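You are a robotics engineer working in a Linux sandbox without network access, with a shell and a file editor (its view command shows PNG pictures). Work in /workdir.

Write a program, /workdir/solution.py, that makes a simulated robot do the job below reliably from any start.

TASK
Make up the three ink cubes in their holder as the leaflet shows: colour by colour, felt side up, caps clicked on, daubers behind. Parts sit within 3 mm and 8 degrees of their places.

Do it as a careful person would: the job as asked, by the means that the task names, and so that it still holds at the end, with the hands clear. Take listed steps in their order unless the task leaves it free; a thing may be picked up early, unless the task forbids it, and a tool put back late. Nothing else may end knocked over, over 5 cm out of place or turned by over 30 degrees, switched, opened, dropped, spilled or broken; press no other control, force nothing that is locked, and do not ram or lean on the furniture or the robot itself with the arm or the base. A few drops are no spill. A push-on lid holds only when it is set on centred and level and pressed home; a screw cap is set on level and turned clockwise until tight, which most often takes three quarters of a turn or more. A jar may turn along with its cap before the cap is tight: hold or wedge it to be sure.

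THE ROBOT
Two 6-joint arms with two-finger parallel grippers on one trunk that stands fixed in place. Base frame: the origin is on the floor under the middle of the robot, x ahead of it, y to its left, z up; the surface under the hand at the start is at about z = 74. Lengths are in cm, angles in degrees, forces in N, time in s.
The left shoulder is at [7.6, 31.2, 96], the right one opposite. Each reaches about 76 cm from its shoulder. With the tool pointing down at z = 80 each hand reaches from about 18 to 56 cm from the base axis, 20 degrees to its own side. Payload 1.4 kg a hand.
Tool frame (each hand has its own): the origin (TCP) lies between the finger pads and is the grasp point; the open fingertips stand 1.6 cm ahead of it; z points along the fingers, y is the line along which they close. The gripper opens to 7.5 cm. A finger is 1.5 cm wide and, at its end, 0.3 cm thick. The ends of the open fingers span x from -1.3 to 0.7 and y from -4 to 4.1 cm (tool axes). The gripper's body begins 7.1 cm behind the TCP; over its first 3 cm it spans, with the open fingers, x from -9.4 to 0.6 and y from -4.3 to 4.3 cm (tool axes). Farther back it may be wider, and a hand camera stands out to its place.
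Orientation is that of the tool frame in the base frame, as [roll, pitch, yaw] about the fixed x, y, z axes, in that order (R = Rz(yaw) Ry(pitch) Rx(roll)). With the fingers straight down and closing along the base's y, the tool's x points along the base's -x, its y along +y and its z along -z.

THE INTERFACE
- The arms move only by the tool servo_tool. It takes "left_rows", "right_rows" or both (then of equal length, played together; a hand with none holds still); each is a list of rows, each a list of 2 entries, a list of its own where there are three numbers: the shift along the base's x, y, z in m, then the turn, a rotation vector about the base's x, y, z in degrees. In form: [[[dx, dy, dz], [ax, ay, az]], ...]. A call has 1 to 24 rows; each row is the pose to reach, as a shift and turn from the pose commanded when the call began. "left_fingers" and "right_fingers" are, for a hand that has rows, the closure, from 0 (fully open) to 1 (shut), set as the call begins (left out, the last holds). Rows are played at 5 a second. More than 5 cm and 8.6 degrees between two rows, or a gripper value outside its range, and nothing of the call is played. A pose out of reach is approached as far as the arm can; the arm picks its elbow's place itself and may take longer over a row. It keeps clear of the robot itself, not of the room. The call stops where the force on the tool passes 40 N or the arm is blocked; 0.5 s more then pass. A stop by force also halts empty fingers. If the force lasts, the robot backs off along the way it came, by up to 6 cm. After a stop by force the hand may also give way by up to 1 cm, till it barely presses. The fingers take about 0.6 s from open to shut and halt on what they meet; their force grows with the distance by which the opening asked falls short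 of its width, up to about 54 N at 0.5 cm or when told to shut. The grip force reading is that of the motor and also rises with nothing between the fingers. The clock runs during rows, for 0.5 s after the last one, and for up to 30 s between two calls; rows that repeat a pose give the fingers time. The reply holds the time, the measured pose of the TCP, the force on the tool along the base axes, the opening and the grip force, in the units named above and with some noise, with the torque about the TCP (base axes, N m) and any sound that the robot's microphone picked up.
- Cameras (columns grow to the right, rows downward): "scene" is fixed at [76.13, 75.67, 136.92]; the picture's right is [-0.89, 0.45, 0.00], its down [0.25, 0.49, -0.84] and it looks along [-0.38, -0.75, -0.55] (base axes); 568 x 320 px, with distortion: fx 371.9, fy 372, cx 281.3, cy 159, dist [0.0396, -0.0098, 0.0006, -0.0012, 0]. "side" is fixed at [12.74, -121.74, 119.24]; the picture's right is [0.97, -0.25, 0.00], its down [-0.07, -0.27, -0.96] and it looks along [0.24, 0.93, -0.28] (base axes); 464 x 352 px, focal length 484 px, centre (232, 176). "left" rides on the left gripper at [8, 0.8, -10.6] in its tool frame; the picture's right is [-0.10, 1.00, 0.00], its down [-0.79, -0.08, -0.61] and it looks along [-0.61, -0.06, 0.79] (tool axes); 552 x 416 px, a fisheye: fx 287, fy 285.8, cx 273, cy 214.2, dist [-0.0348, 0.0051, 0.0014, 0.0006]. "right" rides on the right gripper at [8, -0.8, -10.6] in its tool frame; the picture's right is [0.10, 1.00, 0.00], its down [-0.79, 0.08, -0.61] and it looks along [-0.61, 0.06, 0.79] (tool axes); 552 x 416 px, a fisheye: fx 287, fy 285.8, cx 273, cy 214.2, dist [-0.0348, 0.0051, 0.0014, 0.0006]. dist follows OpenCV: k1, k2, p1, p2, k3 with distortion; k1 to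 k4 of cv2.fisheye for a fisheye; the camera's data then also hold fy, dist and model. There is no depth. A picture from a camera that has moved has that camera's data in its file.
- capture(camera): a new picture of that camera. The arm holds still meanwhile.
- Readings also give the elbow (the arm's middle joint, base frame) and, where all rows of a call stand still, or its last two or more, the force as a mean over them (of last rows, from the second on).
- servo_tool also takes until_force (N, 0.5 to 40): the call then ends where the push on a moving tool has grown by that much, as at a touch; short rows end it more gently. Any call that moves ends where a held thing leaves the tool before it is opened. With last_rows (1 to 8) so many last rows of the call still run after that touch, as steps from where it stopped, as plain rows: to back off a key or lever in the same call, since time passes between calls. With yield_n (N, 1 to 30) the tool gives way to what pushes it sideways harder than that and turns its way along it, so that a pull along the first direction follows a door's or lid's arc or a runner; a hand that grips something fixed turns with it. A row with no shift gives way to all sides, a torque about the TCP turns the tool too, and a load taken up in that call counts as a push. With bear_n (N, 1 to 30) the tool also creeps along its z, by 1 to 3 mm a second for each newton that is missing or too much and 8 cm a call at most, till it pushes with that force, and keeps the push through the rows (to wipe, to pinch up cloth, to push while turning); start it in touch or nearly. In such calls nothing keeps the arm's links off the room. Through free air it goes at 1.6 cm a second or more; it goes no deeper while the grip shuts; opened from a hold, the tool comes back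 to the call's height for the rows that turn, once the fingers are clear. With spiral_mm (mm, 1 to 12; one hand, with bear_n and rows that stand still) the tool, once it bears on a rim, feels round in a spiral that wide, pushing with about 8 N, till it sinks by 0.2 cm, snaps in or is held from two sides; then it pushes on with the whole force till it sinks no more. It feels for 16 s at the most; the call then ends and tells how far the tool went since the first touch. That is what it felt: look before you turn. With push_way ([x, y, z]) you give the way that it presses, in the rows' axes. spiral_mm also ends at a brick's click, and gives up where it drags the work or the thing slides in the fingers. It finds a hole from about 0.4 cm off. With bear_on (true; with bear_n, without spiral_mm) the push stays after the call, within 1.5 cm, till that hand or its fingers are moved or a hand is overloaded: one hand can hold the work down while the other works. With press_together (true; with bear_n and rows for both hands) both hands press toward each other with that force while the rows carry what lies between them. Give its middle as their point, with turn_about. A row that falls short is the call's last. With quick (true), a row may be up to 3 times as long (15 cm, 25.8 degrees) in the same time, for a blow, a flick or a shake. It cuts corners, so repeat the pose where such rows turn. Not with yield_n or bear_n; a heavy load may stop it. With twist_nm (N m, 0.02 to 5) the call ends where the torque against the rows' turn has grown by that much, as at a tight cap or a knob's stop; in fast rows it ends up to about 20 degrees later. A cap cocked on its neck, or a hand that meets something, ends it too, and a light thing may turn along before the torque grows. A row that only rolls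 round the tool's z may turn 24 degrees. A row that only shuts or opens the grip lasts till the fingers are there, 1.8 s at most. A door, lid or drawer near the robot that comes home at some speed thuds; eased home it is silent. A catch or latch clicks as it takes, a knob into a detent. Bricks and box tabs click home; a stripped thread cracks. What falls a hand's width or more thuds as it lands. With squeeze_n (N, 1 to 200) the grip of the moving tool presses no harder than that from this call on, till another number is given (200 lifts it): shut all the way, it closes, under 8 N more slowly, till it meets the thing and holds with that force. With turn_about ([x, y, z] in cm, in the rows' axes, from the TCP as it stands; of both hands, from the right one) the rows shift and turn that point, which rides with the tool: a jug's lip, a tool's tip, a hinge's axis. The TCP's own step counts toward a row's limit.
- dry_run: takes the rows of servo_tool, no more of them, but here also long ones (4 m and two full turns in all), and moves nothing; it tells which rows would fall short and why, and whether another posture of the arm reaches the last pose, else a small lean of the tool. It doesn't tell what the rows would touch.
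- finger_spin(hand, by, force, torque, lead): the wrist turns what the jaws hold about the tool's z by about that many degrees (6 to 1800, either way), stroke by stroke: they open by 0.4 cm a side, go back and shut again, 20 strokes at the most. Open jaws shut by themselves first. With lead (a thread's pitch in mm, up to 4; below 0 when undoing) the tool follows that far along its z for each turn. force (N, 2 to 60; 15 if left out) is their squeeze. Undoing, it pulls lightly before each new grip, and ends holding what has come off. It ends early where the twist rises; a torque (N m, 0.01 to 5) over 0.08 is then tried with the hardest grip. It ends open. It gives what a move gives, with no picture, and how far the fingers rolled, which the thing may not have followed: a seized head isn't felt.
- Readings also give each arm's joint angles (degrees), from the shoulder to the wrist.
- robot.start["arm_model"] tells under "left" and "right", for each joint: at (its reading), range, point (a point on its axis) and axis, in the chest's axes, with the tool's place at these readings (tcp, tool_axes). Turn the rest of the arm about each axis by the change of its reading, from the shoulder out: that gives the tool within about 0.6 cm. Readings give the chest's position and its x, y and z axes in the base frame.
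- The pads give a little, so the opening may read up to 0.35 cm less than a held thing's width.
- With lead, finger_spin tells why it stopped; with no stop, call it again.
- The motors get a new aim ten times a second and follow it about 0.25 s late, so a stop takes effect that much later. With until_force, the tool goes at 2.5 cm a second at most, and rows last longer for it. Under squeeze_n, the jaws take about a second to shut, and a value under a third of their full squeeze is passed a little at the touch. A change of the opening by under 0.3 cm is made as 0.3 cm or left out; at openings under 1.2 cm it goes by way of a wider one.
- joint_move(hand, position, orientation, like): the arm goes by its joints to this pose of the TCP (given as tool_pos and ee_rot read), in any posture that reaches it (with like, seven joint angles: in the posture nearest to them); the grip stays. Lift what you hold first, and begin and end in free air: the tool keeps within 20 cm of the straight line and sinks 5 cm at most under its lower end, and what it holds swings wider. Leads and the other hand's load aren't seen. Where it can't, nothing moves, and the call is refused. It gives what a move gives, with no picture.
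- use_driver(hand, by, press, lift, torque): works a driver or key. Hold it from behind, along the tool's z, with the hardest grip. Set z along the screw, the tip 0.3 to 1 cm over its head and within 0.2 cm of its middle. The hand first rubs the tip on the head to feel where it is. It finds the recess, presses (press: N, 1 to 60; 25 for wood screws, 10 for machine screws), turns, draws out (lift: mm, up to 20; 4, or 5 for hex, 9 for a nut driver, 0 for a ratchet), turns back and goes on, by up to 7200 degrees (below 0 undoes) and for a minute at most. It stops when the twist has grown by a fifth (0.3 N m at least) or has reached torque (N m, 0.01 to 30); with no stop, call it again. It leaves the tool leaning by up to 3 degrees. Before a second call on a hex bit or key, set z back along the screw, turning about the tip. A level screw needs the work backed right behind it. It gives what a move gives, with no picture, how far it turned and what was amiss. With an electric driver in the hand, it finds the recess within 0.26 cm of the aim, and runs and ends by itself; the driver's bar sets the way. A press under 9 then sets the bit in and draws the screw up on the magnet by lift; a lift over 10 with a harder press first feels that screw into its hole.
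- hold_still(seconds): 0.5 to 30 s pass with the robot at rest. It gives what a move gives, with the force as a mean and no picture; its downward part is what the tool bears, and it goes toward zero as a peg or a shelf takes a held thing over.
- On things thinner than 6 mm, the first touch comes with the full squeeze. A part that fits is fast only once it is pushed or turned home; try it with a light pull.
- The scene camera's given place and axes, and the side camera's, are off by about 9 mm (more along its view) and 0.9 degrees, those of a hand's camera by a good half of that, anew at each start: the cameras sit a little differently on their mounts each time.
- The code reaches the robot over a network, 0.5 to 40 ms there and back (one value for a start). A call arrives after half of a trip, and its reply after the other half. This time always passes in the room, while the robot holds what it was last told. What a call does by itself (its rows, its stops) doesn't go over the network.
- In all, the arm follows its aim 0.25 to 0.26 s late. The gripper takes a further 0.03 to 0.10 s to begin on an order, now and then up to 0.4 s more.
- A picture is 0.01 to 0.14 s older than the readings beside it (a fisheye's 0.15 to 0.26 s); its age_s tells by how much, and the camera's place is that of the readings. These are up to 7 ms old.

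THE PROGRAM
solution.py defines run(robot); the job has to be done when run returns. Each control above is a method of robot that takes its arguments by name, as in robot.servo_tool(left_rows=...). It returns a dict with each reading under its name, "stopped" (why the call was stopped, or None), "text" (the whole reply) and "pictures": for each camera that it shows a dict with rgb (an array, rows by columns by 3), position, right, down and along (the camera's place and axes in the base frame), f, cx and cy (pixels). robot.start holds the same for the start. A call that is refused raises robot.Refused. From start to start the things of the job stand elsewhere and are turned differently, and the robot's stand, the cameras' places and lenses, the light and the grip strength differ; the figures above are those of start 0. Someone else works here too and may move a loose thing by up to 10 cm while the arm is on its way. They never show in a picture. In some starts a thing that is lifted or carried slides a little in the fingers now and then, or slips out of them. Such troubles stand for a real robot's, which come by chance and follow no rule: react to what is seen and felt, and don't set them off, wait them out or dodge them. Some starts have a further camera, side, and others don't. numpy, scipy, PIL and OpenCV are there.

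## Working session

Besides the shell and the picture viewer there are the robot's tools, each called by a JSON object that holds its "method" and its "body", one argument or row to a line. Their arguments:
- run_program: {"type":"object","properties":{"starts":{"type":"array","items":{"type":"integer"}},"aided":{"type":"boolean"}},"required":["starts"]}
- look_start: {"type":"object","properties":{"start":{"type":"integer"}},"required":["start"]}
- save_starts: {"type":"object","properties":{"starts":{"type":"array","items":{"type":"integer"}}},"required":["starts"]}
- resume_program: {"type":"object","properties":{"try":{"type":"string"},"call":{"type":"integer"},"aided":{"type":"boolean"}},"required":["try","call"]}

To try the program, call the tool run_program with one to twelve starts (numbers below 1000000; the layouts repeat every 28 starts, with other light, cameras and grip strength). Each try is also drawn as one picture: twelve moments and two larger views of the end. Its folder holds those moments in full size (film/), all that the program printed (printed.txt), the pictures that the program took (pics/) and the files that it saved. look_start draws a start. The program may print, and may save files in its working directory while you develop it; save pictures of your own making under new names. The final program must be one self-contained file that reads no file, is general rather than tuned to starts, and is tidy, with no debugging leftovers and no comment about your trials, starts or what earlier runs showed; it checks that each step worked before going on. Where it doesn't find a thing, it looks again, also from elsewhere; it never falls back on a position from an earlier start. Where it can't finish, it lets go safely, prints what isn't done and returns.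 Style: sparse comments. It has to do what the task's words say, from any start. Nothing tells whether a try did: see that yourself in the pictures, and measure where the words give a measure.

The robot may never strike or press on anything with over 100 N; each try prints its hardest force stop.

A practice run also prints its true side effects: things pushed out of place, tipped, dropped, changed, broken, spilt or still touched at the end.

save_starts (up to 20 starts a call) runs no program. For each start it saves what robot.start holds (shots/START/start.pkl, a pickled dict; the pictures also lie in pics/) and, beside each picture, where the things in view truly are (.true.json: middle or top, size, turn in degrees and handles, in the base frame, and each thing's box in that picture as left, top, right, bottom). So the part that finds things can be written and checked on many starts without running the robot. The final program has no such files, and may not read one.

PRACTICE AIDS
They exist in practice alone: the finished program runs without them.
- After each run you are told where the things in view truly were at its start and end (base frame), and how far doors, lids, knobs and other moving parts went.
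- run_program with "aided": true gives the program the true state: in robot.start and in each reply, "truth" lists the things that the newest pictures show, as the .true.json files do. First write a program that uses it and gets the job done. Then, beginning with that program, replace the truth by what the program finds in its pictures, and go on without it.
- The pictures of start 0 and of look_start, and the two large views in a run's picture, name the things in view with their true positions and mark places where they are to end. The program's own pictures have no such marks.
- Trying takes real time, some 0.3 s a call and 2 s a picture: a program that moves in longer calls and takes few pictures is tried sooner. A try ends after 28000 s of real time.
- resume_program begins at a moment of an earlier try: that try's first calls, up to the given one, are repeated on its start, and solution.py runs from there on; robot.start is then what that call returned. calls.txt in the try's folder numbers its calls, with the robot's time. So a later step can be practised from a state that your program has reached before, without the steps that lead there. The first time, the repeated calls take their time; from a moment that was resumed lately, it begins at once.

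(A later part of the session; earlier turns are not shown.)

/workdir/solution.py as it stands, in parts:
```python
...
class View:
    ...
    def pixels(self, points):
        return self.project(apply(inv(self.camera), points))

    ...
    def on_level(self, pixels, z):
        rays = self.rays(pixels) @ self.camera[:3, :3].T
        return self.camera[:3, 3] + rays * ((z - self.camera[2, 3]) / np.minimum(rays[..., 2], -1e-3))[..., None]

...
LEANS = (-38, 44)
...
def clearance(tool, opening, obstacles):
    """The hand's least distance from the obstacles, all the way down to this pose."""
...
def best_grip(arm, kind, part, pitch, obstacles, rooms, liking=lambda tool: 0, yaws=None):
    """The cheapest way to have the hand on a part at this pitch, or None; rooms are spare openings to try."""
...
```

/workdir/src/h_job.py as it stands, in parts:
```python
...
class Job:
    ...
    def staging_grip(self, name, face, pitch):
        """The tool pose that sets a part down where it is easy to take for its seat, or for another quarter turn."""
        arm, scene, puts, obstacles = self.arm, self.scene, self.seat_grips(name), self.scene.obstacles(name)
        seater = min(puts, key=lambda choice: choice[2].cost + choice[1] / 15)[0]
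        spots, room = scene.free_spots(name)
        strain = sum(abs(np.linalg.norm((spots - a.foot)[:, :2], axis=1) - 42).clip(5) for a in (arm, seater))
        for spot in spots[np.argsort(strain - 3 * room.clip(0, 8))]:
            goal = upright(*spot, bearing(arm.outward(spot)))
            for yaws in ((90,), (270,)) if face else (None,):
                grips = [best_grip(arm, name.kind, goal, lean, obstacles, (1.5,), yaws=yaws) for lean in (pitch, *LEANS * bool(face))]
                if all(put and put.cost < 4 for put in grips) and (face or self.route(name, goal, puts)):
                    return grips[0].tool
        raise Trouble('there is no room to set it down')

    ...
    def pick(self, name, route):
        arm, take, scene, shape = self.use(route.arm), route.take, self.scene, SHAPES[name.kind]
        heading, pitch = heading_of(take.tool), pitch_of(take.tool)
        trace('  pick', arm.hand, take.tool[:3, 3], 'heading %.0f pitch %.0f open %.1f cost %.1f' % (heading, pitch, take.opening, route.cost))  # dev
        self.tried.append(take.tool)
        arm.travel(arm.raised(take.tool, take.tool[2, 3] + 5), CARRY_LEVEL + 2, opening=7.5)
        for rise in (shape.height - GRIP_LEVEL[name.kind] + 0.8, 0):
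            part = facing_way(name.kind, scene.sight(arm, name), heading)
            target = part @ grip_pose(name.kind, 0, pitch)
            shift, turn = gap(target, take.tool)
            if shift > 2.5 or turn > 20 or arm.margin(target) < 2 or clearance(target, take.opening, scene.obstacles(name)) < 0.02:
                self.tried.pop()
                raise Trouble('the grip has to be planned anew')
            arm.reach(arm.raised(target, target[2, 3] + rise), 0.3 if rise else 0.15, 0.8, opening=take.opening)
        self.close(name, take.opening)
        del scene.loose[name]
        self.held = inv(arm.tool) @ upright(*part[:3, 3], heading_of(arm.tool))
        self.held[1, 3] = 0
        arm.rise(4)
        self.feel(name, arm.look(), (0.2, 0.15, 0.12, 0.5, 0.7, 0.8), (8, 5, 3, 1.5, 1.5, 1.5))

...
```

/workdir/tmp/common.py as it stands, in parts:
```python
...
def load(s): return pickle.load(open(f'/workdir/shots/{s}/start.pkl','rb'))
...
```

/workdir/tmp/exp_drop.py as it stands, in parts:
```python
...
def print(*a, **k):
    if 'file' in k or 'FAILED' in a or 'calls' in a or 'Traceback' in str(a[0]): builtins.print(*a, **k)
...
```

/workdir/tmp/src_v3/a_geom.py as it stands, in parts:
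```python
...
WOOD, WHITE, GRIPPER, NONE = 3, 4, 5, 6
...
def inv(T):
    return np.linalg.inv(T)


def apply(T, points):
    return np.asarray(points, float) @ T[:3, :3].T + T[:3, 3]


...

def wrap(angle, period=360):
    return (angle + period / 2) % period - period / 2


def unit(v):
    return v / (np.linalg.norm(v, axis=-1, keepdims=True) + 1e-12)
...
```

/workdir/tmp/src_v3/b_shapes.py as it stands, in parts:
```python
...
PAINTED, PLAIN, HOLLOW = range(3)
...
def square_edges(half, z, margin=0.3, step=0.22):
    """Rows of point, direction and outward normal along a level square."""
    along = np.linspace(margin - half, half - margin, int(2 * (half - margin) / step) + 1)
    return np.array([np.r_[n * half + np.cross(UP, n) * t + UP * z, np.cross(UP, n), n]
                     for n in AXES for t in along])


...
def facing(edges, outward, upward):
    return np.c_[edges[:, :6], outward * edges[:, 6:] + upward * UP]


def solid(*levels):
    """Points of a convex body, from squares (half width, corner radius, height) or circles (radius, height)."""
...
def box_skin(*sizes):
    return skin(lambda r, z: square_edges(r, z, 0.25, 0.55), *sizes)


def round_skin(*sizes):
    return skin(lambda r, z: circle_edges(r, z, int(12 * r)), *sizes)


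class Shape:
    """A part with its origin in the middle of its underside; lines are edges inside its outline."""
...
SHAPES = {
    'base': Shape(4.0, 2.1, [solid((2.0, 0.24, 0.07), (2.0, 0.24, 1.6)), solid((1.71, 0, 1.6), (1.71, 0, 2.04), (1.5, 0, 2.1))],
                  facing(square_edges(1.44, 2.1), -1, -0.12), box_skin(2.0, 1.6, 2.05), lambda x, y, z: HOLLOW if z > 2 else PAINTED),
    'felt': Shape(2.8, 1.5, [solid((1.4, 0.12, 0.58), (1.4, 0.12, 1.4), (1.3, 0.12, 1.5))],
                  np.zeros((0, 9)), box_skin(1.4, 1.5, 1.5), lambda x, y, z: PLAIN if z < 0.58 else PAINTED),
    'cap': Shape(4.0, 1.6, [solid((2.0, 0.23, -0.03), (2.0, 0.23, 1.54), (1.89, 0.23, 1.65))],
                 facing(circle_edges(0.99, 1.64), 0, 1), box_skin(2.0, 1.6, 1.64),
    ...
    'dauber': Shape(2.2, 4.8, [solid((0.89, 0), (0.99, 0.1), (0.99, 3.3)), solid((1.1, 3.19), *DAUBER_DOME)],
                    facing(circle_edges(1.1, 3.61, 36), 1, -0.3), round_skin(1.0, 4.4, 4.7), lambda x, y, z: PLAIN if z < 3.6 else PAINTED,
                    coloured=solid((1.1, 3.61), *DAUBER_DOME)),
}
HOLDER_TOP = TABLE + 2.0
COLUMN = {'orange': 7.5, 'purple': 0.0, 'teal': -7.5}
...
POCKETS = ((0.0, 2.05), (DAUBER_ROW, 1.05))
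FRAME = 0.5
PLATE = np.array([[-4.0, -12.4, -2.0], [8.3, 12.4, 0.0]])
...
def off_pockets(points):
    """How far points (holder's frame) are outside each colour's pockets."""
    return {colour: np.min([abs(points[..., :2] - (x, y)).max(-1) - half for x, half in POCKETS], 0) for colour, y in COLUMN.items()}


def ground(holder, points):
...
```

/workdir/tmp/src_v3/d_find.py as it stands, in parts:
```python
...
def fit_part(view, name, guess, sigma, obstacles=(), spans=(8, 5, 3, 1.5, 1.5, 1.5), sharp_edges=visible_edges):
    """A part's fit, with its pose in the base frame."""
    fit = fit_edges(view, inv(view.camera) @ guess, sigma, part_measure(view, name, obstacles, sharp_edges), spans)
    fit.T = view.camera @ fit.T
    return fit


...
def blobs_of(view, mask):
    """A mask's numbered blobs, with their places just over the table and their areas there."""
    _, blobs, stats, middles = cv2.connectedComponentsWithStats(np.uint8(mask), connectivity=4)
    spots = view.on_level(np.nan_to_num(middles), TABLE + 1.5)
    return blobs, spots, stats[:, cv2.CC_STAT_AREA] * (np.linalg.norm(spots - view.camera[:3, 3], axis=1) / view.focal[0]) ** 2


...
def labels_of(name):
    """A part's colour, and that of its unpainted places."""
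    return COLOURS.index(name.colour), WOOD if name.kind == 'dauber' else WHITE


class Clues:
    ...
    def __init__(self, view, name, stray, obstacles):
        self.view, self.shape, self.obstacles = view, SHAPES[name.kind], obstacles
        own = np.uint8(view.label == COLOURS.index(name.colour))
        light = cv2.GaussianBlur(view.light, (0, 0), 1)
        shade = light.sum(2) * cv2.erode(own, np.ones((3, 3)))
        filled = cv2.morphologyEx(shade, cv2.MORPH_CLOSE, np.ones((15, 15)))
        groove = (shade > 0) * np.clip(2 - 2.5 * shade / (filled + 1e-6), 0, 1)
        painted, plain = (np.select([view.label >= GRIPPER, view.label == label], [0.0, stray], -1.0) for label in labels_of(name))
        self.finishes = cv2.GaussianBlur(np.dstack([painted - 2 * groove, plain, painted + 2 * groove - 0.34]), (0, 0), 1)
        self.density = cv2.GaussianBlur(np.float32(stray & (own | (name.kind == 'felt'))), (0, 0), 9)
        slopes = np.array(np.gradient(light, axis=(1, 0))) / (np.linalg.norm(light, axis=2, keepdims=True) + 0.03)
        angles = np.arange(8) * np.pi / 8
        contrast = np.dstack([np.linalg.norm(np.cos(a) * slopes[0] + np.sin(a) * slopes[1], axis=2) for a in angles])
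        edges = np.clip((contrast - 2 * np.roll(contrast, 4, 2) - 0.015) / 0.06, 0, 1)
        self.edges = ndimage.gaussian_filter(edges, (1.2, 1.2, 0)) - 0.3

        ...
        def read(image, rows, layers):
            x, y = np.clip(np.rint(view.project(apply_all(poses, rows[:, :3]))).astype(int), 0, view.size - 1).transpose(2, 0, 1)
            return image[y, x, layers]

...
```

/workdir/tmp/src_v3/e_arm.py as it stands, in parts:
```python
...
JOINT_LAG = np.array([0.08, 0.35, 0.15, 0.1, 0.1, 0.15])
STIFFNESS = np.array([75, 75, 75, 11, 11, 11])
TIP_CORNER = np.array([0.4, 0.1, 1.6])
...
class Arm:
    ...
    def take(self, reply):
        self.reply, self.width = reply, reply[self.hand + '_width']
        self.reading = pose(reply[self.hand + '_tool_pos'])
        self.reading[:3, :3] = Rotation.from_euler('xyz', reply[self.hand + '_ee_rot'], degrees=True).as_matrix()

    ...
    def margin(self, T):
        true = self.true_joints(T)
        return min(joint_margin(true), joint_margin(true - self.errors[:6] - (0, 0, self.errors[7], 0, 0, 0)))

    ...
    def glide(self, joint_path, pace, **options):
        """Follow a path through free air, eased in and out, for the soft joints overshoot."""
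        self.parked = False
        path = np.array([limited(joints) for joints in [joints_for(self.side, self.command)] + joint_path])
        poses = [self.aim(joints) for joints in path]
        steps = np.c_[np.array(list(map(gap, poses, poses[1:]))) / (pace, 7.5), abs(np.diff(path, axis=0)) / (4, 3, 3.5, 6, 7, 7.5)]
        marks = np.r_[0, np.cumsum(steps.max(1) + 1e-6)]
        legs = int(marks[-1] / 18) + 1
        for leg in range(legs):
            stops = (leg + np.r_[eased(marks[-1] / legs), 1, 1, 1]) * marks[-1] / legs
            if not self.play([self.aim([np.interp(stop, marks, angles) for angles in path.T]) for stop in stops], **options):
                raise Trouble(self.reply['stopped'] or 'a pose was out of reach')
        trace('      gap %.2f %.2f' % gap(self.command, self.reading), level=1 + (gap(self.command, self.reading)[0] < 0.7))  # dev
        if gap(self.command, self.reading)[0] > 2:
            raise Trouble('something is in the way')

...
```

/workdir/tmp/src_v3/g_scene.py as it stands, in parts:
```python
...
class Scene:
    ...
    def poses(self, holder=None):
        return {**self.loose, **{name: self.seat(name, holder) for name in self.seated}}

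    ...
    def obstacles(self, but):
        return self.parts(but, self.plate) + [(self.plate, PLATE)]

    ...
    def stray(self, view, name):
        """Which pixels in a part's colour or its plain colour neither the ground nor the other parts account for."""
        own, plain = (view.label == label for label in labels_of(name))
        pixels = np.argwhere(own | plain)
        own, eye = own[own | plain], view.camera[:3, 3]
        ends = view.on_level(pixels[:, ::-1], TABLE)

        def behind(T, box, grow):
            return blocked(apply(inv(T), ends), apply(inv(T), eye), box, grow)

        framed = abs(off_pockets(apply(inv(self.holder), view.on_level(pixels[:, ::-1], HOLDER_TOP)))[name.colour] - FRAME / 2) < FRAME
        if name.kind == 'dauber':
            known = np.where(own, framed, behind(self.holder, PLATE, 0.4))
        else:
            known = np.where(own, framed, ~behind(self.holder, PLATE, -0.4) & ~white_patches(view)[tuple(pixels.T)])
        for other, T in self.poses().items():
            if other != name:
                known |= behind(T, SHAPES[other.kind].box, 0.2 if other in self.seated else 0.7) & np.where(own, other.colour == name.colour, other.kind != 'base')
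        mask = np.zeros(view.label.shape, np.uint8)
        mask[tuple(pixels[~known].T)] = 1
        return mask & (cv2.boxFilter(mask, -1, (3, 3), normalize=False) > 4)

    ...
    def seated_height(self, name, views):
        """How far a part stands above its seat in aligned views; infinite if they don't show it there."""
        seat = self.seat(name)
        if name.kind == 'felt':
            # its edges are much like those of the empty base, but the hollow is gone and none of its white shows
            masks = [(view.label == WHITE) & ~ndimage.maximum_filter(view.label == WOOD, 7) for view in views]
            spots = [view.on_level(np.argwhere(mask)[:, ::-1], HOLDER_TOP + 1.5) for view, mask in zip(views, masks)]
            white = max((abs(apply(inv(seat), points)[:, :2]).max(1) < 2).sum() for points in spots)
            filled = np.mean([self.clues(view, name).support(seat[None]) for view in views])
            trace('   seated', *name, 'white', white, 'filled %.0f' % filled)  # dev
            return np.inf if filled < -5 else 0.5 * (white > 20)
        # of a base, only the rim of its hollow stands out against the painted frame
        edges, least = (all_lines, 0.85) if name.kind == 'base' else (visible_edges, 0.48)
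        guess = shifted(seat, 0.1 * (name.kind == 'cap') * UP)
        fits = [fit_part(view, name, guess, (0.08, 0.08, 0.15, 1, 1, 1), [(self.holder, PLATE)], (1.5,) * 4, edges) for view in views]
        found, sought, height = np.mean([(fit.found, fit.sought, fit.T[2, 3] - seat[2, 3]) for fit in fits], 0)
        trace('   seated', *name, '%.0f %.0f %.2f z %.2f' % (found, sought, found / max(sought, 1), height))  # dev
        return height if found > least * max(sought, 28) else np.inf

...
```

```bash
cd /workdir; python - <<'EOF'
def sub(p, pairs):
    s=open(p).read()
    for a,b in pairs:
        assert s.count(a)==1,(p,a,s.count(a)); s=s.replace(a,b)
    open(p,'w').write(s)
sub('src/a_geom.py',[("""def wrap(angle, period=360):
    return (angle + period / 2) % period - period / 2


""","")])
sub('src/b_shapes.py',[
("""    'base': Shape(4.0, 2.1, [solid((2.0, 0.24, 0.07), (2.0, 0.24, 1.6)), solid((1.71, 0, 1.6), (1.71, 0, 2.04), (1.5, 0, 2.1))],
                  facing(square_edges(1.44, 2.1), -1, -0.12), box_skin(2.0, 1.6, 2.05), lambda x, y, z: HOLLOW if z > 2 else PAINTED),
""","""    'base': Shape(4.0, 2.1, [solid((2.0, 0.24, 0.07), (2.0, 0.24, 1.6)),
                             solid((1.71, 0, 1.6), (1.71, 0, 2.04), (1.5, 0, 2.1))],
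                  facing(square_edges(1.44, 2.1), -1, -0.12), box_skin(2.0, 1.6, 2.05),
                  lambda x, y, z: HOLLOW if z > 2 else PAINTED),
"""),
("""round_skin(1.0, 4.4, 4.7), lambda x, y, z: PLAIN if z < 3.6 else PAINTED,
                    coloured=solid""","""round_skin(1.0, 4.4, 4.7),
                    lambda x, y, z: PLAIN if z < 3.6 else PAINTED, coloured=solid"""),
("""    return {colour: np.min([abs(points[..., :2] - (x, y)).max(-1) - half for x, half in POCKETS], 0) for colour, y in COLUMN.items()}
""","""    return {colour: np.min([abs(points[..., :2] - (x, y)).max(-1) - half for x, half in POCKETS], 0)
            for colour, y in COLUMN.items()}
""")])
sub('src/d_find.py',[
("""        painted, plain = (np.select([view.label >= GRIPPER, view.label == label], [0.0, stray], -1.0) for label in labels_of(name))
""","""        painted, plain = (np.select([view.label >= GRIPPER, view.label == label], [0.0, stray], -1.0)
                          for label in labels_of(name))
"""),
("""    return blobs, spots, stats[:, cv2.CC_STAT_AREA] * (np.linalg.norm(spots - view.camera[:3, 3], axis=1) / view.focal[0]) ** 2
""","""    pixel_sizes = np.linalg.norm(spots - view.camera[:3, 3], axis=1) / view.focal[0]
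    return blobs, spots, stats[:, cv2.CC_STAT_AREA] * pixel_sizes ** 2
""")])
sub('src/e_arm.py',[
("""        steps = np.c_[np.array(list(map(gap, poses, poses[1:]))) / (pace, 7.5), abs(np.diff(path, axis=0)) / (4, 3, 3.5, 6, 7, 7.5)]
""","""        steps = np.c_[np.array(list(map(gap, poses, poses[1:]))) / (pace, 7.5), abs(np.diff(path, axis=0)) / JOINT_PACE]
"""),
("""STIFFNESS = ""","""JOINT_PACE = np.array([4, 3, 3.5, 6, 7, 7.5])
STIFFNESS = """)])
sub('src/g_scene.py',[
("""        framed = abs(off_pockets(apply(inv(self.holder), view.on_level(pixels[:, ::-1], HOLDER_TOP)))[name.colour] - FRAME / 2) < FRAME
""","""        on_holder = apply(inv(self.holder), view.on_level(pixels[:, ::-1], HOLDER_TOP))
        framed = abs(off_pockets(on_holder)[name.colour] - FRAME / 2) < FRAME
"""),
("""                known |= behind(T, SHAPES[other.kind].box, 0.2 if other in self.seated else 0.7) & np.where(own, other.colour == name.colour, other.kind != 'base')
""","""                alike = np.where(own, other.colour == name.colour, other.kind != 'base')
                known |= alike & behind(T, SHAPES[other.kind].box, 0.2 if other in self.seated else 0.7)
"""),
("""        fits = [fit_part(view, name, guess, (0.08, 0.08, 0.15, 1, 1, 1), [(self.holder, PLATE)], (1.5,) * 4, edges) for view in views]
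""","""        fits = [fit_part(view, name, guess, (0.08, 0.08, 0.15, 1, 1, 1), [(self.holder, PLATE)], (1.5,) * 4, edges)
                for view in views]
""")])
sub('src/h_job.py',[
("""                grips = [best_grip(arm, name.kind, goal, lean, obstacles, (1.5,), yaws=yaws) for lean in (pitch, *LEANS * bool(face))]
""","""                leans = (pitch, *LEANS) if face else (pitch,)
                grips = [best_grip(arm, name.kind, goal, lean, obstacles, (1.5,), yaws=yaws) for lean in leans]
"""),
("""            if shift > 2.5 or turn > 20 or arm.margin(target) < 2 or clearance(target, take.opening, scene.obstacles(name)) < 0.02:
""","""            cramped = arm.margin(target) < 2 or clearance(target, take.opening, scene.obstacles(name)) < 0.02
            if shift > 2.5 or turn > 20 or cramped:
""")])
EOF
./build.sh final; grep -c wrap solution.py; awk 'length>128{print FNR": "length}' solution.py; diff <(cat tmp/src_v3/[a-z]_*.py | grep -v '# dev$') solution.py; cat tmp/replay.py
```

```text
1784 solution.py
0
453: 129
618: 129
627: 130
1015: 130
1241: 129
1602: 129
76,79d75
< def wrap(angle, period=360):
<     return (angle + period / 2) % period - period / 2
< 
< 
163,164c159,162
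<     'base': Shape(4.0, 2.1, [solid((2.0, 0.24, 0.07), (2.0, 0.24, 1.6)), solid((1.71, 0, 1.6), (1.71, 0, 2.04), (1.5, 0, 2.1))],
<                   facing(square_edges(1.44, 2.1), -1, -0.12), box_skin(2.0, 1.6, 2.05), lambda x, y, z: HOLLOW if z > 2 else PAINTED),
---
>     'base': Shape(4.0, 2.1, [solid((2.0, 0.24, 0.07), (2.0, 0.24, 1.6)),
>                              solid((1.71, 0, 1.6), (1.71, 0, 2.04), (1.5, 0, 2.1))],
>                   facing(square_edges(1.44, 2.1), -1, -0.12), box_skin(2.0, 1.6, 2.05),
>                   lambda x, y, z: HOLLOW if z > 2 else PAINTED),
171,172c169,170
<                     facing(circle_edges(1.1, 3.61, 36), 1, -0.3), round_skin(1.0, 4.4, 4.7), lambda x, y, z: PLAIN if z < 3.6 else PAINTED,
<                     coloured=solid((1.1, 3.61), *DAUBER_DOME)),
---
>                     facing(circle_edges(1.1, 3.61, 36), 1, -0.3), round_skin(1.0, 4.4, 4.7),
>                     lambda x, y, z: PLAIN if z < 3.6 else PAINTED, coloured=solid((1.1, 3.61), *DAUBER_DOME)),
200c198,199
<     return {colour: np.min([abs(points[..., :2] - (x, y)).max(-1) - half for x, half in POCKETS], 0) for colour, y in COLUMN.items()}
---
>     return {colour: np.min([abs(points[..., :2] - (x, y)).max(-1) - half for x, half in POCKETS], 0)
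>             for colour, y in COLUMN.items()}
573c572,573
<     return blobs, spots, stats[:, cv2.CC_STAT_AREA] * (np.linalg.norm(spots - view.camera[:3, 3], axis=1) / view.focal[0]) ** 2
---
>     pixel_sizes = np.linalg.norm(spots - view.camera[:3, 3], axis=1) / view.focal[0]
>     return blobs, spots, stats[:, cv2.CC_STAT_AREA] * pixel_sizes ** 2
598c598,599
<         painted, plain = (np.select([view.label >= GRIPPER, view.label == label], [0.0, stray], -1.0) for label in labels_of(name))
---
>         painted, plain = (np.select([view.label >= GRIPPER, view.label == label], [0.0, stray], -1.0)
>                           for label in labels_of(name))
677a679
> JOINT_PACE = np.array([4, 3, 3.5, 6, 7, 7.5])
844c846
<         steps = np.c_[np.array(list(map(gap, poses, poses[1:]))) / (pace, 7.5), abs(np.diff(path, axis=0)) / (4, 3, 3.5, 6, 7, 7.5)]
---
>         steps = np.c_[np.array(list(map(gap, poses, poses[1:]))) / (pace, 7.5), abs(np.diff(path, axis=0)) / JOINT_PACE]
1258c1260,1261
<         framed = abs(off_pockets(apply(inv(self.holder), view.on_level(pixels[:, ::-1], HOLDER_TOP)))[name.colour] - FRAME / 2) < FRAME
---
>         on_holder = apply(inv(self.holder), view.on_level(pixels[:, ::-1], HOLDER_TOP))
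>         framed = abs(off_pockets(on_holder)[name.colour] - FRAME / 2) < FRAME
1265c1268,1269
<                 known |= behind(T, SHAPES[other.kind].box, 0.2 if other in self.seated else 0.7) & np.where(own, other.colour == name.colour, other.kind != 'base')
---
>                 alike = np.where(own, other.colour == name.colour, other.kind != 'base')
>                 known |= alike & behind(T, SHAPES[other.kind].box, 0.2 if other in self.seated else 0.7)
1346c1350,1351
<         fits = [fit_part(view, name, guess, (0.08, 0.08, 0.15, 1, 1, 1), [(self.holder, PLATE)], (1.5,) * 4, edges) for view in views]
---
>         fits = [fit_part(view, name, guess, (0.08, 0.08, 0.15, 1, 1, 1), [(self.holder, PLATE)], (1.5,) * 4, edges)
>                 for view in views]
1438c1443,1444
<                 grips = [best_grip(arm, name.kind, goal, lean, obstacles, (1.5,), yaws=yaws) for lean in (pitch, *LEANS * bool(face))]
---
>                 leans = (pitch, *LEANS) if face else (pitch,)
>                 grips = [best_grip(arm, name.kind, goal, lean, obstacles, (1.5,), yaws=yaws) for lean in leans]
1474c1480,1481
<             if shift > 2.5 or turn > 20 or arm.margin(target) < 2 or clearance(target, take.opening, scene.obstacles(name)) < 0.02:
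---
>             cramped = arm.margin(target) < 2 or clearance(target, take.opening, scene.obstacles(name)) < 0.02
>             if shift > 2.5 or turn > 20 or cramped:
1681,1683c1688,1692
<         choices = [(pitch - 6 * (arm is self.arm), arm, bearing(arm.outward(spot)), pitch)
<                    for arm in self.arms for pitch in range(8, 45, 3)]
<         _, arm, heading, pitch = min((c for c in choices if c[1].margin(touch_pose(spot, *c[2:])) > 12), key=lambda c: c[0])
---
>         choices = [(arm, bearing(arm.outward(spot)), pitch) for arm in self.arms for pitch in range(8, 45, 3)]
>         choices = [(arm, *turn) for arm, *turn in choices if arm.margin(touch_pose(spot, *turn)) > 12]
>         if not choices:
>             raise Trouble('it is out of reach')
>         arm, heading, pitch = min(choices, key=lambda choice: choice[2] - 6 * (choice[0] is self.arm))
1763,1764c1772,1773
<         self.attempt('survey', self.scene.survey)
<         if self.scene.plate is not None and self.install_all():
---
>         surveyed = any(self.attempt('survey', self.scene.survey) for _ in range(2))
>         if surveyed and self.install_all():
# replay a logged run through the solution.py stored with it, collecting the fits it made
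import sys,pickle,io,contextlib
def replay(run):
    src=open(f'/workdir/runs/{run}/solution.py').read(); src=src[:src.index('import pickle, time, traceback')]
    G={'trace':lambda *a,**k:None,'_LOG':[0],'_TRACE':[],'_DUMP':[]}; exec(compile(src,'old','exec'),G); L=pickle.load(open(f'/workdir/runs/{run}/log.pkl','rb'))
    class Fake:
        start=L[0][2]; i=0
        class Refused(Exception): pass
        def __getattr__(s,n):
            def f(**k):
                Fake.i+=1; assert L[Fake.i][0]==n,(Fake.i,n); return L[Fake.i][2]
            return f
    F=[]; V={}; look=G['Arm'].look
    def plain(x):
        if type(x).__name__=='Name': return tuple(x)
        return x
    def look2(self):
        v=look(self); v.index=Fake.i; v.tool=self.tool; v.hand=self.hand; v.width=self.width
        sc=jobs[0].scene
        V[Fake.i]=dict(i=Fake.i,hand=self.hand,camera=v.camera.copy(),tool=v.tool,holder=None if sc.holder is None else sc.holder.copy(),loose={tuple(n):T.copy() for n,T in sc.loose.items()},seated=[tuple(n) for n in sc.seated],errors=self.errors.copy()); return v
    G['Arm'].look=look2
    for fn in ('fit_part','fit_holder'):
        def wrap(fn=fn,f=G[fn]):
            def g(view,*a,**k):
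                r=f(view,*a,**k)
                F.append(dict(fn=fn,by=sys._getframe(1).f_code.co_name,i=view.index,camera=view.camera.copy(),tool=view.tool,hand=view.hand,width=view.width,args=[plain(x) for x in a],kw=k,T=r.T.copy(),found=r.found,sought=r.sought)); return r
            G[fn]=g
        wrap()
    jobs=[]; init=G['Job'].__init__
    def init2(s,r): jobs.append(s); init(s,r)
    G['Job'].__init__=init2
    with contextlib.redirect_stdout(io.StringIO()):
        try: G['run'](Fake())
        except Exception as e: print(repr(e),file=sys.stderr)
    pickle.dump(F,open(f'/workdir/runs/{run}/fits.pkl','wb')); pickle.dump(V,open(f'/workdir/runs/{run}/views.pkl','wb')); return F,jobs[0]
if __name__=='__main__':
    for run in sys.argv[1:]:
        F,job=replay(run); print(run,len(F))
        for a in job.arms: print(a.errors.round(2).tolist())
```

```bash
cd /workdir; cat > tmp/same.py <<'EOF'
import sys,pickle,numpy as np
G={}; exec(compile(open('/workdir/solution.py').read(),'solution','exec'),G)
for run in sys.argv[1:]:
    L=pickle.load(open(f'/workdir/runs/{run}/log.pkl','rb'))
    class Fake:
        start=L[0][2]; i=0; worst=0
        class Refused(Exception): pass
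        def __getattr__(s,n):
            def f(**k):
                Fake.i+=1; m,kk,r=L[Fake.i]; assert m==n and set(k)==set(kk),(Fake.i,n)
                for key in k:
                    if key!='camera': Fake.worst=max(Fake.worst,float(np.abs(np.array(k[key])-np.array(kk[key])).max()))
                return r
            return f
    G['run'](Fake()); print(run,'calls',Fake.i,'of',len(L)-1,'largest difference',Fake.worst)
EOF
python tmp/same.py 034_start51 034_start55
```

```text
orange felt: stopped in row 5 (right hand): the held thing left the tool; the commanded pose is now the measured one
034_start51 calls 574 of 574 largest difference 0
teal base: the grip has to be planned anew
034_start55 calls 567 of 567 largest difference 0
```

{"method": "run_program", "body": {
  "starts": [59,60,61,62,63,64,65,66,67,68]
}}

```text
start 59: the program ran to its end; ended at 871 s after 517 calls; force stops 0; side effects: none; picture: runs/035_start59/film.png
truly, at the start (base frame, cm): orange cube base middle [63.6, -19.6, 75.0], turned -53.0 degrees; orange felt insert middle [61.2, 1.3, 74.7], turned 166.0 degrees; orange ink dauber middle [66.9, 41.7, 76.4], turned 94.0 degrees; purple cube base middle [42.4, 32.8, 75.0], turned -123.0 degrees; purple felt insert middle [40.3, 44.8, 74.7], turned -135.0 degrees; purple ink dauber middle [47.0, -7.4, 76.4], turned -72.0 degrees; teal cube base middle [41.3, 23.3, 75.0], turned 145.0 degrees; teal felt insert middle [66.5, -1.7, 74.7], turned -129.0 degrees; teal ink dauber middle [45.1, 15.2, 76.4], turned 103.0 degrees; orange cube cap middle [51.1, 38.6, 74.8], turned -91.0 degrees; purple cube cap middle [45.9, 7.0, 74.8], turned -75.0 degrees; teal cube cap middle [62.4, 47.7, 74.8], turned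 178.0 degrees
truly, at the end (base frame, cm): orange cube base middle [51.8, 27.4, 76.3], turned 0.0 degrees; orange felt insert middle [51.8, 27.4, 77.4], turned 180.0 degrees; orange ink dauber middle [57.6, 27.5, 77.7], turned 80.0 degrees; purple cube base middle [51.8, 19.9, 76.3], turned -90.0 degrees; purple felt insert middle [51.8, 19.9, 77.4], turned 179.0 degrees; purple ink dauber middle [57.6, 20.0, 77.7], turned -27.0 degrees; teal cube base middle [51.8, 12.5, 76.3], turned 180.0 degrees; teal felt insert middle [51.8, 12.5, 77.4], turned -89.0 degrees; teal ink dauber middle [57.6, 12.5, 77.7], turned 118.0 degrees; orange cube cap middle [51.8, 27.4, 77.7], turned -90.0 degrees; purple cube cap middle [51.8, 19.9, 77.7], turned -90.0 degrees; teal cube cap middle [51.8, 12.5, 77.7], turned -180.0 degrees

start 60: the program ran to its end; ended at 898 s after 490 calls; force stops 0; side effects: none; picture: runs/035_start60/film.png
truly, at the start (base frame, cm): orange cube base middle [31.4, 3.0, 75.0], turned -74.0 degrees; orange felt insert middle [62.3, -20.0, 74.7], turned -44.0 degrees; orange ink dauber middle [51.7, 31.2, 76.4], turned -70.0 degrees; purple cube base middle [30.9, 25.9, 75.0], turned 85.0 degrees; purple felt insert middle [57.8, -2.4, 74.7], turned 159.0 degrees; purple ink dauber middle [48.0, -31.7, 76.4], turned -58.0 degrees; teal cube base middle [60.7, 17.1, 75.0], turned -36.0 degrees; teal felt insert middle [43.8, -23.4, 74.7], turned 105.0 degrees; teal ink dauber middle [56.2, -7.2, 76.4], turned -113.0 degrees; orange cube cap middle [51.8, 22.1, 74.8], turned -91.0 degrees; purple cube cap middle [48.9, -17.7, 74.8], turned -78.0 degrees; teal cube cap middle [63.7, 30.3, 74.8], turned -109.0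 degrees
truly, at the end (base frame, cm): orange cube base middle [46.8, 7.5, 76.3], turned 0.0 degrees; orange felt insert middle [46.8, 7.4, 77.4], turned -90.0 degrees; orange ink dauber middle [52.6, 7.5, 77.7], turned -71.0 degrees; purple cube base middle [46.8, 0.0, 76.3], turned 90.0 degrees; purple felt insert middle [46.8, 0.0, 77.4], turned 90.0 degrees; purple ink dauber middle [52.6, 0.0, 77.7], turned -43.0 degrees; teal cube base middle [46.8, -7.6, 76.3], turned 0.0 degrees; teal felt insert middle [46.8, -7.5, 77.4], turned 90.0 degrees; teal ink dauber middle [52.6, -7.5, 77.7], turned -113.0 degrees; orange cube cap middle [46.8, 7.5, 77.7], turned -90.0 degrees; purple cube cap middle [46.8, 0.0, 77.7], turned -90.0 degrees; teal cube cap middle [46.8, -7.6, 77.7], turned -90.0 degrees

start 61: the program ran to its end; ended at 766 s after 456 calls; force stops 0; side effects: none; picture: runs/035_start61/film.png
truly, at the start (base frame, cm): orange cube base middle [40.2, -13.5, 75.0], turned 119.0 degrees; orange felt insert middle [61.2, -25.5, 74.7], turned 76.0 degrees; orange ink dauber middle [60.6, 1.2, 76.4], turned -95.0 degrees; purple cube base middle [53.6, 6.5, 75.0], turned -47.0 degrees; purple felt insert middle [61.4, -18.4, 74.7], turned -155.0 degrees; purple ink dauber middle [49.9, -47.6, 76.4], turned -60.0 degrees; teal cube base middle [32.5, -12.5, 75.0], turned 42.0 degrees; teal felt insert middle [38.8, -27.2, 74.7], turned 114.0 degrees; teal ink dauber middle [53.7, -37.7, 76.4], turned -89.0 degrees; orange cube cap middle [37.0, 1.1, 74.8], turned -119.0 degrees; purple cube cap middle [40.9, -37.0, 74.8], turned -72.0 degrees; teal cube cap middle [55.1, 13.8, 74.8], turned 109.0 degrees
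truly, at the end (base frame, cm): orange cube base middle [46.7, -7.6, 76.3], turned 90.0 degrees; orange felt insert middle [46.8, -7.5, 77.4], turned 90.0 degrees; orange ink dauber middle [52.6, -7.5, 77.7], turned -95.0 degrees; purple cube base middle [46.7, -15.0, 76.3], turned -90.0 degrees; purple felt insert middle [46.8, -15.0, 77.4], turned -180.0 degrees; purple ink dauber middle [52.6, -15.0, 77.7], turned -30.0 degrees; teal cube base middle [46.7, -22.5, 76.3], turned 0.0 degrees; teal felt insert middle [46.7, -22.5, 77.4], turned 90.0 degrees; teal ink dauber middle [52.6, -22.5, 77.7], turned -75.0 degrees; orange cube cap middle [46.7, -7.6, 77.7], turned 180.0 degrees; purple cube cap middle [46.7, -15.0, 77.7], turned -90.0 degrees; teal cube cap middle [46.7, -22.5, 77.7], turned 0.0 degrees
teal cap: the grip has to be planned anew

start 62: the program ran to its end; ended at 942 s after 552 calls; force stops 0; side effects: none; picture: runs/035_start62/film.png
truly, at the start (base frame, cm): orange cube base middle [57.2, -40.0, 75.0], turned 91.0 degrees; orange felt insert middle [69.7, -41.1, 74.7], turned 180.0 degrees; orange ink dauber middle [55.2, 12.1, 76.4], turned -80.0 degrees; purple cube base middle [43.7, -18.7, 75.0], turned 69.0 degrees; purple felt insert middle [64.3, -14.9, 74.7], turned -123.0 degrees; purple ink dauber middle [47.6, -42.4, 76.4], turned -98.0 degrees; teal cube base middle [47.6, 4.3, 75.0], turned -127.0 degrees; teal felt insert middle [62.1, -24.8, 74.7], turned -166.0 degrees; teal ink dauber middle [62.1, -34.6, 76.4], turned -67.0 degrees; orange cube cap middle [38.9, 1.0, 74.8], turned -77.0 degrees; purple cube cap middle [51.8, -30.2, 74.8], turned -89.0 degrees; teal cube cap middle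 [58.0, 18.2, 74.8], turned -88.0 degrees
truly, at the end (base frame, cm): orange cube base middle [51.7, -7.5, 76.3], turned 90.0 degrees; orange felt insert middle [51.7, -7.6, 77.4], turned -180.0 degrees; orange ink dauber middle [57.6, -7.6, 77.7], turned -156.0 degrees; purple cube base middle [51.8, -15.0, 76.3], turned 90.0 degrees; purple felt insert middle [51.8, -15.0, 77.4], turned -180.0 degrees; purple ink dauber middle [57.6, -15.0, 77.7], turned -83.0 degrees; teal cube base middle [51.8, -22.5, 76.3], turned -180.0 degrees; teal ink dauber middle [57.6, -22.5, 77.7], turned -68.0 degrees; orange cube cap middle [51.7, -7.5, 77.7], turned -90.0 degrees; purple cube cap middle [51.8, -15.0, 77.7], turned 0.0 degrees; teal cube cap middle [51.8, -22.5, 77.7], turned 91.0 degrees
teal base: the grip has to be planned anew

start 63: the program ran to its end; ended at 1037 s after 577 calls; force stops 0; side effects: none; picture: runs/035_start63/film.png
truly, at the start (base frame, cm): orange cube base middle [52.3, -46.3, 75.0], turned -156.0 degrees; orange felt insert middle [69.9, -41.0, 74.7], turned -64.0 degrees; orange ink dauber middle [45.4, 4.3, 76.4], turned -109.0 degrees; purple cube base middle [76.6, 17.8, 75.0], turned 9.0 degrees; purple felt insert middle [51.8, 23.6, 74.7], turned -149.0 degrees; purple ink dauber middle [52.9, -33.7, 76.4], turned -69.0 degrees; teal cube base middle [41.9, 12.7, 75.0], turned 35.0 degrees; teal felt insert middle [53.2, -39.9, 74.7], turned 99.0 degrees; teal ink dauber middle [57.1, -30.7, 76.4], turned -96.0 degrees; orange cube cap middle [37.8, 3.9, 74.8], turned -144.0 degrees; purple cube cap middle [43.0, -25.4, 74.8], turned -93.0 degrees; teal cube cap middle [66.9, 16.9, 74.8],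 turned 66.0 degrees
truly, at the end (base frame, cm): orange cube base middle [51.8, -2.6, 76.3], turned 180.0 degrees; orange felt insert middle [51.7, -2.6, 77.4], turned -90.0 degrees; orange ink dauber middle [57.6, -2.5, 77.7], turned -139.0 degrees; purple cube base middle [51.7, -10.0, 76.3], turned 90.0 degrees; purple felt insert middle [51.7, -10.1, 77.4], turned 0.0 degrees; purple ink dauber middle [57.6, -10.1, 77.7], turned -69.0 degrees; teal cube base middle [51.7, -17.5, 76.3], turned 0.0 degrees; teal felt insert middle [51.8, -17.5, 77.4], turned 90.0 degrees; teal ink dauber middle [57.6, -17.6, 77.7], turned -97.0 degrees; orange cube cap middle [51.8, -2.6, 77.7], turned -180.0 degrees; purple cube cap middle [51.7, -10.0, 77.7], turned -90.0 degrees; teal cube cap middle [51.7, -17.5, 77.7], turned -90.0 degrees

start 64: the program ran to its end; ended at 928 s after 511 calls; force stops 0; side effects: none; picture: runs/035_start64/film.png
truly, at the start (base frame, cm): orange cube base middle [47.8, -39.4, 75.0], turned -4.0 degrees; orange felt insert middle [41.0, -3.9, 74.7], turned -165.0 degrees; orange ink dauber middle [53.2, 29.0, 76.4], turned -124.0 degrees; purple cube base middle [44.5, 20.6, 75.0], turned 49.0 degrees; purple felt insert middle [60.0, 1.8, 74.7], turned 153.0 degrees; purple ink dauber middle [35.3, -18.4, 76.4], turned 64.0 degrees; teal cube base middle [31.6, 22.4, 75.0], turned 90.0 degrees; teal felt insert middle [54.4, -17.4, 74.7], turned -94.0 degrees; teal ink dauber middle [61.9, -5.1, 76.4], turned -96.0 degrees; orange cube cap middle [39.7, 31.3, 74.8], turned 66.0 degrees; purple cube cap middle [41.7, -21.9, 74.8], turned -53.0 degrees; teal cube cap middle [64.8, 21.3, 74.8], turned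 -118.0 degrees
truly, at the end (base frame, cm): orange cube base middle [46.8, 7.4, 76.3], turned 0.0 degrees; orange felt insert middle [46.9, 7.5, 77.4], turned 180.0 degrees; orange ink dauber middle [52.6, 7.5, 77.7], turned -121.0 degrees; purple cube base middle [46.8, 0.0, 76.3], turned 90.0 degrees; purple felt insert middle [46.7, 0.0, 77.4], turned 180.0 degrees; purple ink dauber middle [52.6, 0.0, 77.7], turned 108.0 degrees; teal cube base middle [46.8, -7.5, 76.3], turned 180.0 degrees; teal felt insert middle [46.8, -7.5, 77.4], turned -90.0 degrees; teal ink dauber middle [52.6, -7.5, 77.7], turned -140.0 degrees; orange cube cap middle [46.8, 7.4, 77.7], turned 90.0 degrees; purple cube cap middle [46.8, 0.0, 77.7], turned -90.0 degrees; teal cube cap middle [46.8, -7.5, 77.7], turned -90.0 degrees

start 65: the program ran to its end; ended at 952 s after 509 calls; force stops 0; side effects: none; picture: runs/035_start65/film.png
truly, at the start (base frame, cm): orange cube base middle [51.9, -40.2, 75.0], turned 144.0 degrees; orange felt insert middle [62.0, -18.5, 74.7], turned -47.0 degrees; orange ink dauber middle [52.6, 25.5, 76.4], turned 173.0 degrees; purple cube base middle [24.9, 20.5, 75.0], turned 0.0 degrees; purple felt insert middle [57.9, 5.1, 74.7], turned 84.0 degrees; purple ink dauber middle [31.8, -18.4, 76.4], turned -85.0 degrees; teal cube base middle [40.9, 13.2, 75.0], turned 50.0 degrees; teal felt insert middle [31.2, -4.7, 74.7], turned 24.0 degrees; teal ink dauber middle [53.4, -20.8, 76.4], turned -68.0 degrees; orange cube cap middle [48.2, 31.6, 74.8], turned -93.0 degrees; purple cube cap middle [45.7, -22.5, 74.8], turned -86.0 degrees; teal cube cap middle [58.4, 31.0, 74.8], turned 75.0 degrees
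truly, at the end (base frame, cm): orange cube base middle [46.8, 7.5, 76.3], turned -180.0 degrees; orange felt insert middle [46.7, 7.5, 77.4], turned -90.0 degrees; orange ink dauber middle [52.5, 7.6, 77.7], turned 172.0 degrees; purple cube base middle [46.8, 0.0, 76.3], turned 90.0 degrees; purple felt insert middle [46.9, 0.0, 77.4], turned 90.0 degrees; purple ink dauber middle [52.7, 0.0, 77.7], turned -41.0 degrees; teal cube base middle [46.8, -7.5, 76.3], turned 90.0 degrees; teal felt insert middle [46.9, -7.6, 77.4], turned 0.0 degrees; teal ink dauber middle [52.6, -7.5, 77.7], turned -82.0 degrees; orange cube cap middle [46.8, 7.5, 77.7], turned -90.0 degrees; purple cube cap middle [46.8, 0.0, 77.7], turned -90.0 degrees; teal cube cap middle [46.8, -7.5, 77.7], turned 90.0 degrees

start 66: the program ran to its end; ended at 1022 s after 547 calls; force stops 0; side effects: none; picture: runs/035_start66/film.png
truly, at the start (base frame, cm): orange cube base middle [55.8, -41.8, 75.0], turned -126.0 degrees; orange felt insert middle [68.4, -30.0, 74.7], turned 72.0 degrees; orange ink dauber middle [40.6, 24.6, 76.4], turned -119.0 degrees; purple cube base middle [42.0, 15.8, 75.0], turned 154.0 degrees; purple felt insert middle [59.2, -5.6, 74.7], turned 128.0 degrees; purple ink dauber middle [43.1, -27.1, 76.4], turned -125.0 degrees; teal cube base middle [37.7, 32.7, 75.0], turned 32.0 degrees; teal felt insert middle [59.4, 1.5, 74.7], turned 92.0 degrees; teal ink dauber middle [55.0, -19.4, 76.4], turned 180.0 degrees; orange cube cap middle [58.9, 19.7, 74.8], turned -87.0 degrees; purple cube cap middle [38.8, -10.6, 74.8], turned -49.0 degrees; teal cube cap middle [68.4, 26.3, 74.8], turned -120.0 degrees
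truly, at the end (base frame, cm): orange cube base middle [46.8, 7.5, 76.3], turned -90.0 degrees; orange felt insert middle [46.8, 7.5, 77.4], turned 180.0 degrees; orange ink dauber middle [52.6, 7.5, 77.7], turned -103.0 degrees; purple cube base middle [46.7, 0.0, 76.3], turned 180.0 degrees; purple felt insert middle [46.8, -0.1, 77.4], turned 90.0 degrees; purple ink dauber middle [52.6, 0.0, 77.7], turned -111.0 degrees; teal cube base middle [46.8, -7.5, 76.3], turned 0.0 degrees; teal felt insert middle [46.8, -7.5, 77.4], turned 0.0 degrees; teal ink dauber middle [52.6, -7.5, 77.7], turned 165.0 degrees; orange cube cap middle [46.8, 7.5, 77.7], turned -90.0 degrees; purple cube cap middle [46.7, 0.0, 77.7], turned -90.0 degrees; teal cube cap middle [46.8, -7.5, 77.7], turned 180.0 degrees

start 67: the program ran to its end; ended at 894 s after 514 calls; force stops 0; side effects: none; picture: runs/035_start67/film.png
truly, at the start (base frame, cm): orange cube base middle [58.2, -38.8, 75.0], turned -155.0 degrees; orange felt insert middle [66.8, -23.1, 74.7], turned -180.0 degrees; orange ink dauber middle [65.1, 7.9, 76.4], turned -94.0 degrees; purple cube base middle [57.8, -7.0, 75.0], turned -58.0 degrees; purple felt insert middle [56.7, -21.4, 74.7], turned 12.0 degrees; purple ink dauber middle [47.7, -44.1, 76.4], turned -63.0 degrees; teal cube base middle [32.6, -4.5, 75.0], turned 127.0 degrees; teal felt insert middle [40.9, -15.3, 74.7], turned 162.0 degrees; teal ink dauber middle [58.2, -32.8, 76.4], turned 179.0 degrees; orange cube cap middle [52.8, 9.3, 74.8], turned -114.0 degrees; purple cube cap middle [47.7, -33.0, 74.8], turned 104.0 degrees; teal cube cap middle [65.9, 17.2, 74.8], turned 76.0 degrees
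truly, at the end (base frame, cm): orange cube base middle [46.8, -7.6, 76.3], turned 180.0 degrees; orange felt insert middle [46.8, -7.5, 77.4], turned -180.0 degrees; orange ink dauber middle [52.6, -7.5, 77.7], turned -170.0 degrees; purple cube base middle [46.8, -15.0, 76.3], turned -90.0 degrees; purple felt insert middle [46.7, -15.0, 77.4], turned 0.0 degrees; purple ink dauber middle [52.6, -15.1, 77.7], turned -48.0 degrees; teal cube base middle [46.8, -22.5, 76.3], turned 90.0 degrees; teal felt insert middle [46.8, -22.5, 77.4], turned 180.0 degrees; teal ink dauber middle [52.6, -22.5, 77.7], turned 179.0 degrees; orange cube cap middle [46.8, -7.6, 77.7], turned -90.0 degrees; purple cube cap middle [46.8, -15.0, 77.7], turned 90.0 degrees; teal cube cap middle [46.8, -22.5, 77.7], turned 0.0 degrees

start 68: the program ran to its end; ended at 971 s after 536 calls; force stops 0; side effects: none; picture: runs/035_start68/film.png
truly, at the start (base frame, cm): orange cube base middle [59.3, -39.1, 75.0], turned 21.0 degrees; orange felt insert middle [43.2, -24.2, 74.7], turned 81.0 degrees; orange ink dauber middle [53.9, 24.2, 76.4], turned -76.0 degrees; purple cube base middle [40.2, -8.9, 75.0], turned 147.0 degrees; purple felt insert middle [48.7, 26.8, 74.7], turned -141.0 degrees; purple ink dauber middle [36.0, -32.0, 76.4], turned -74.0 degrees; teal cube base middle [55.4, 12.9, 75.0], turned 24.0 degrees; teal felt insert middle [60.0, -11.3, 74.7], turned 88.0 degrees; teal ink dauber middle [58.5, -19.1, 76.4], turned -51.0 degrees; orange cube cap middle [39.1, 26.2, 74.8], turned -117.0 degrees; purple cube cap middle [33.0, -18.8, 74.8], turned -118.0 degrees; teal cube cap middle [63.2, 19.8, 74.8], turned -84.0 degrees
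truly, at the end (base frame, cm): orange cube base middle [46.8, 2.4, 76.3], turned 0.0 degrees; orange felt insert middle [46.8, 2.5, 77.4], turned 90.0 degrees; orange ink dauber middle [52.6, 2.5, 77.7], turned -77.0 degrees; purple cube base middle [46.8, -5.0, 76.3], turned 180.0 degrees; purple felt insert middle [46.8, -4.9, 77.4], turned 180.0 degrees; purple ink dauber middle [52.6, -5.0, 77.7], turned -60.0 degrees; teal cube base middle [46.8, -12.5, 76.3], turned -90.0 degrees; teal felt insert middle [46.8, -12.5, 77.4], turned 180.0 degrees; teal ink dauber middle [52.5, -12.5, 77.7], turned -66.0 degrees; orange cube cap middle [46.8, 2.4, 77.7], turned -90.0 degrees; purple cube cap middle [46.8, -5.0, 77.7], turned -180.0 degrees; teal cube cap middle [46.8, -12.5, 77.7], turned 180.0 degrees
teal felt: it does not go in
teal felt: stopped in row 12 (right hand): the held thing left the tool; the commanded pose is now the measured one
```

```bash
cd /workdir; ls runs/035_start62 runs/035_start62/film; ls runs/035_start62/pics | head -8; ls runs/035_start62/pics | wc -l; head -c 700 runs/035_start62/calls.txt; echo; cat runs/035_start62/pics/$(ls runs/035_start62/pics | grep json | sed -n 30p)
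```

```text
runs/035_start62:
calls.txt
film
film.png
pics
printed.txt
solution.py

runs/035_start62/film:
00_0s.png
01_42s.png
02_68s.png
03_114s.png
04_167s.png
05_233s.png
06_291s.png
07_403s.png
08_557s.png
09_727s.png
10_809s.png
11_942s.png
000_left.json
000_left.png
000_right.json
000_right.png
000_scene.json
000_scene.png
000_side.json
000_side.png
260
1 3.4 s servo_tool
2 5.9 s servo_tool
3 6.0 s capture
4 10.1 s servo_tool
5 10.2 s capture
6 13.4 s servo_tool
7 13.4 s capture
8 16.6 s servo_tool
9 16.6 s capture
10 20.2 s servo_tool
11 20.2 s capture
12 23.4 s servo_tool
13 23.4 s capture
14 28.7 s servo_tool
15 31.4 s servo_tool
16 31.5 s capture
17 35.2 s servo_tool
18 35.3 s capture
19 38.7 s servo_tool
20 38.7 s capture
21 42.1 s servo_tool
22 42.1 s capture
23 45.1 s servo_tool
24 45.1 s capture
25 48.3 s servo_tool
26 48.3 s capture
27 52.6 s servo_tool
28 54.2 s servo_tool
29 54.2 s capture
30 59.2 s servo_tool
31 59.3 s capture
32 62.6 s servo_tool
33 62.6 s capture
34 67.9 s servo_tool
35 69.6 s servo_tool
36 69.7 s capture
37 7
{"position": [49.46, -9.18, 86.21], "right": [-0.8416, 0.54, -0.0033], "down": [0.1892, 0.3007, 0.9347], "along": [0.5058, 0.7861, -0.3552], "f": 287.0, "cx": 273.0, "cy": 214.2, "fy": 285.8, "dist": [-0.0348, 0.0051, 0.0014, 0.0006], "model": "fisheye", "age_s": 0.17}
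```

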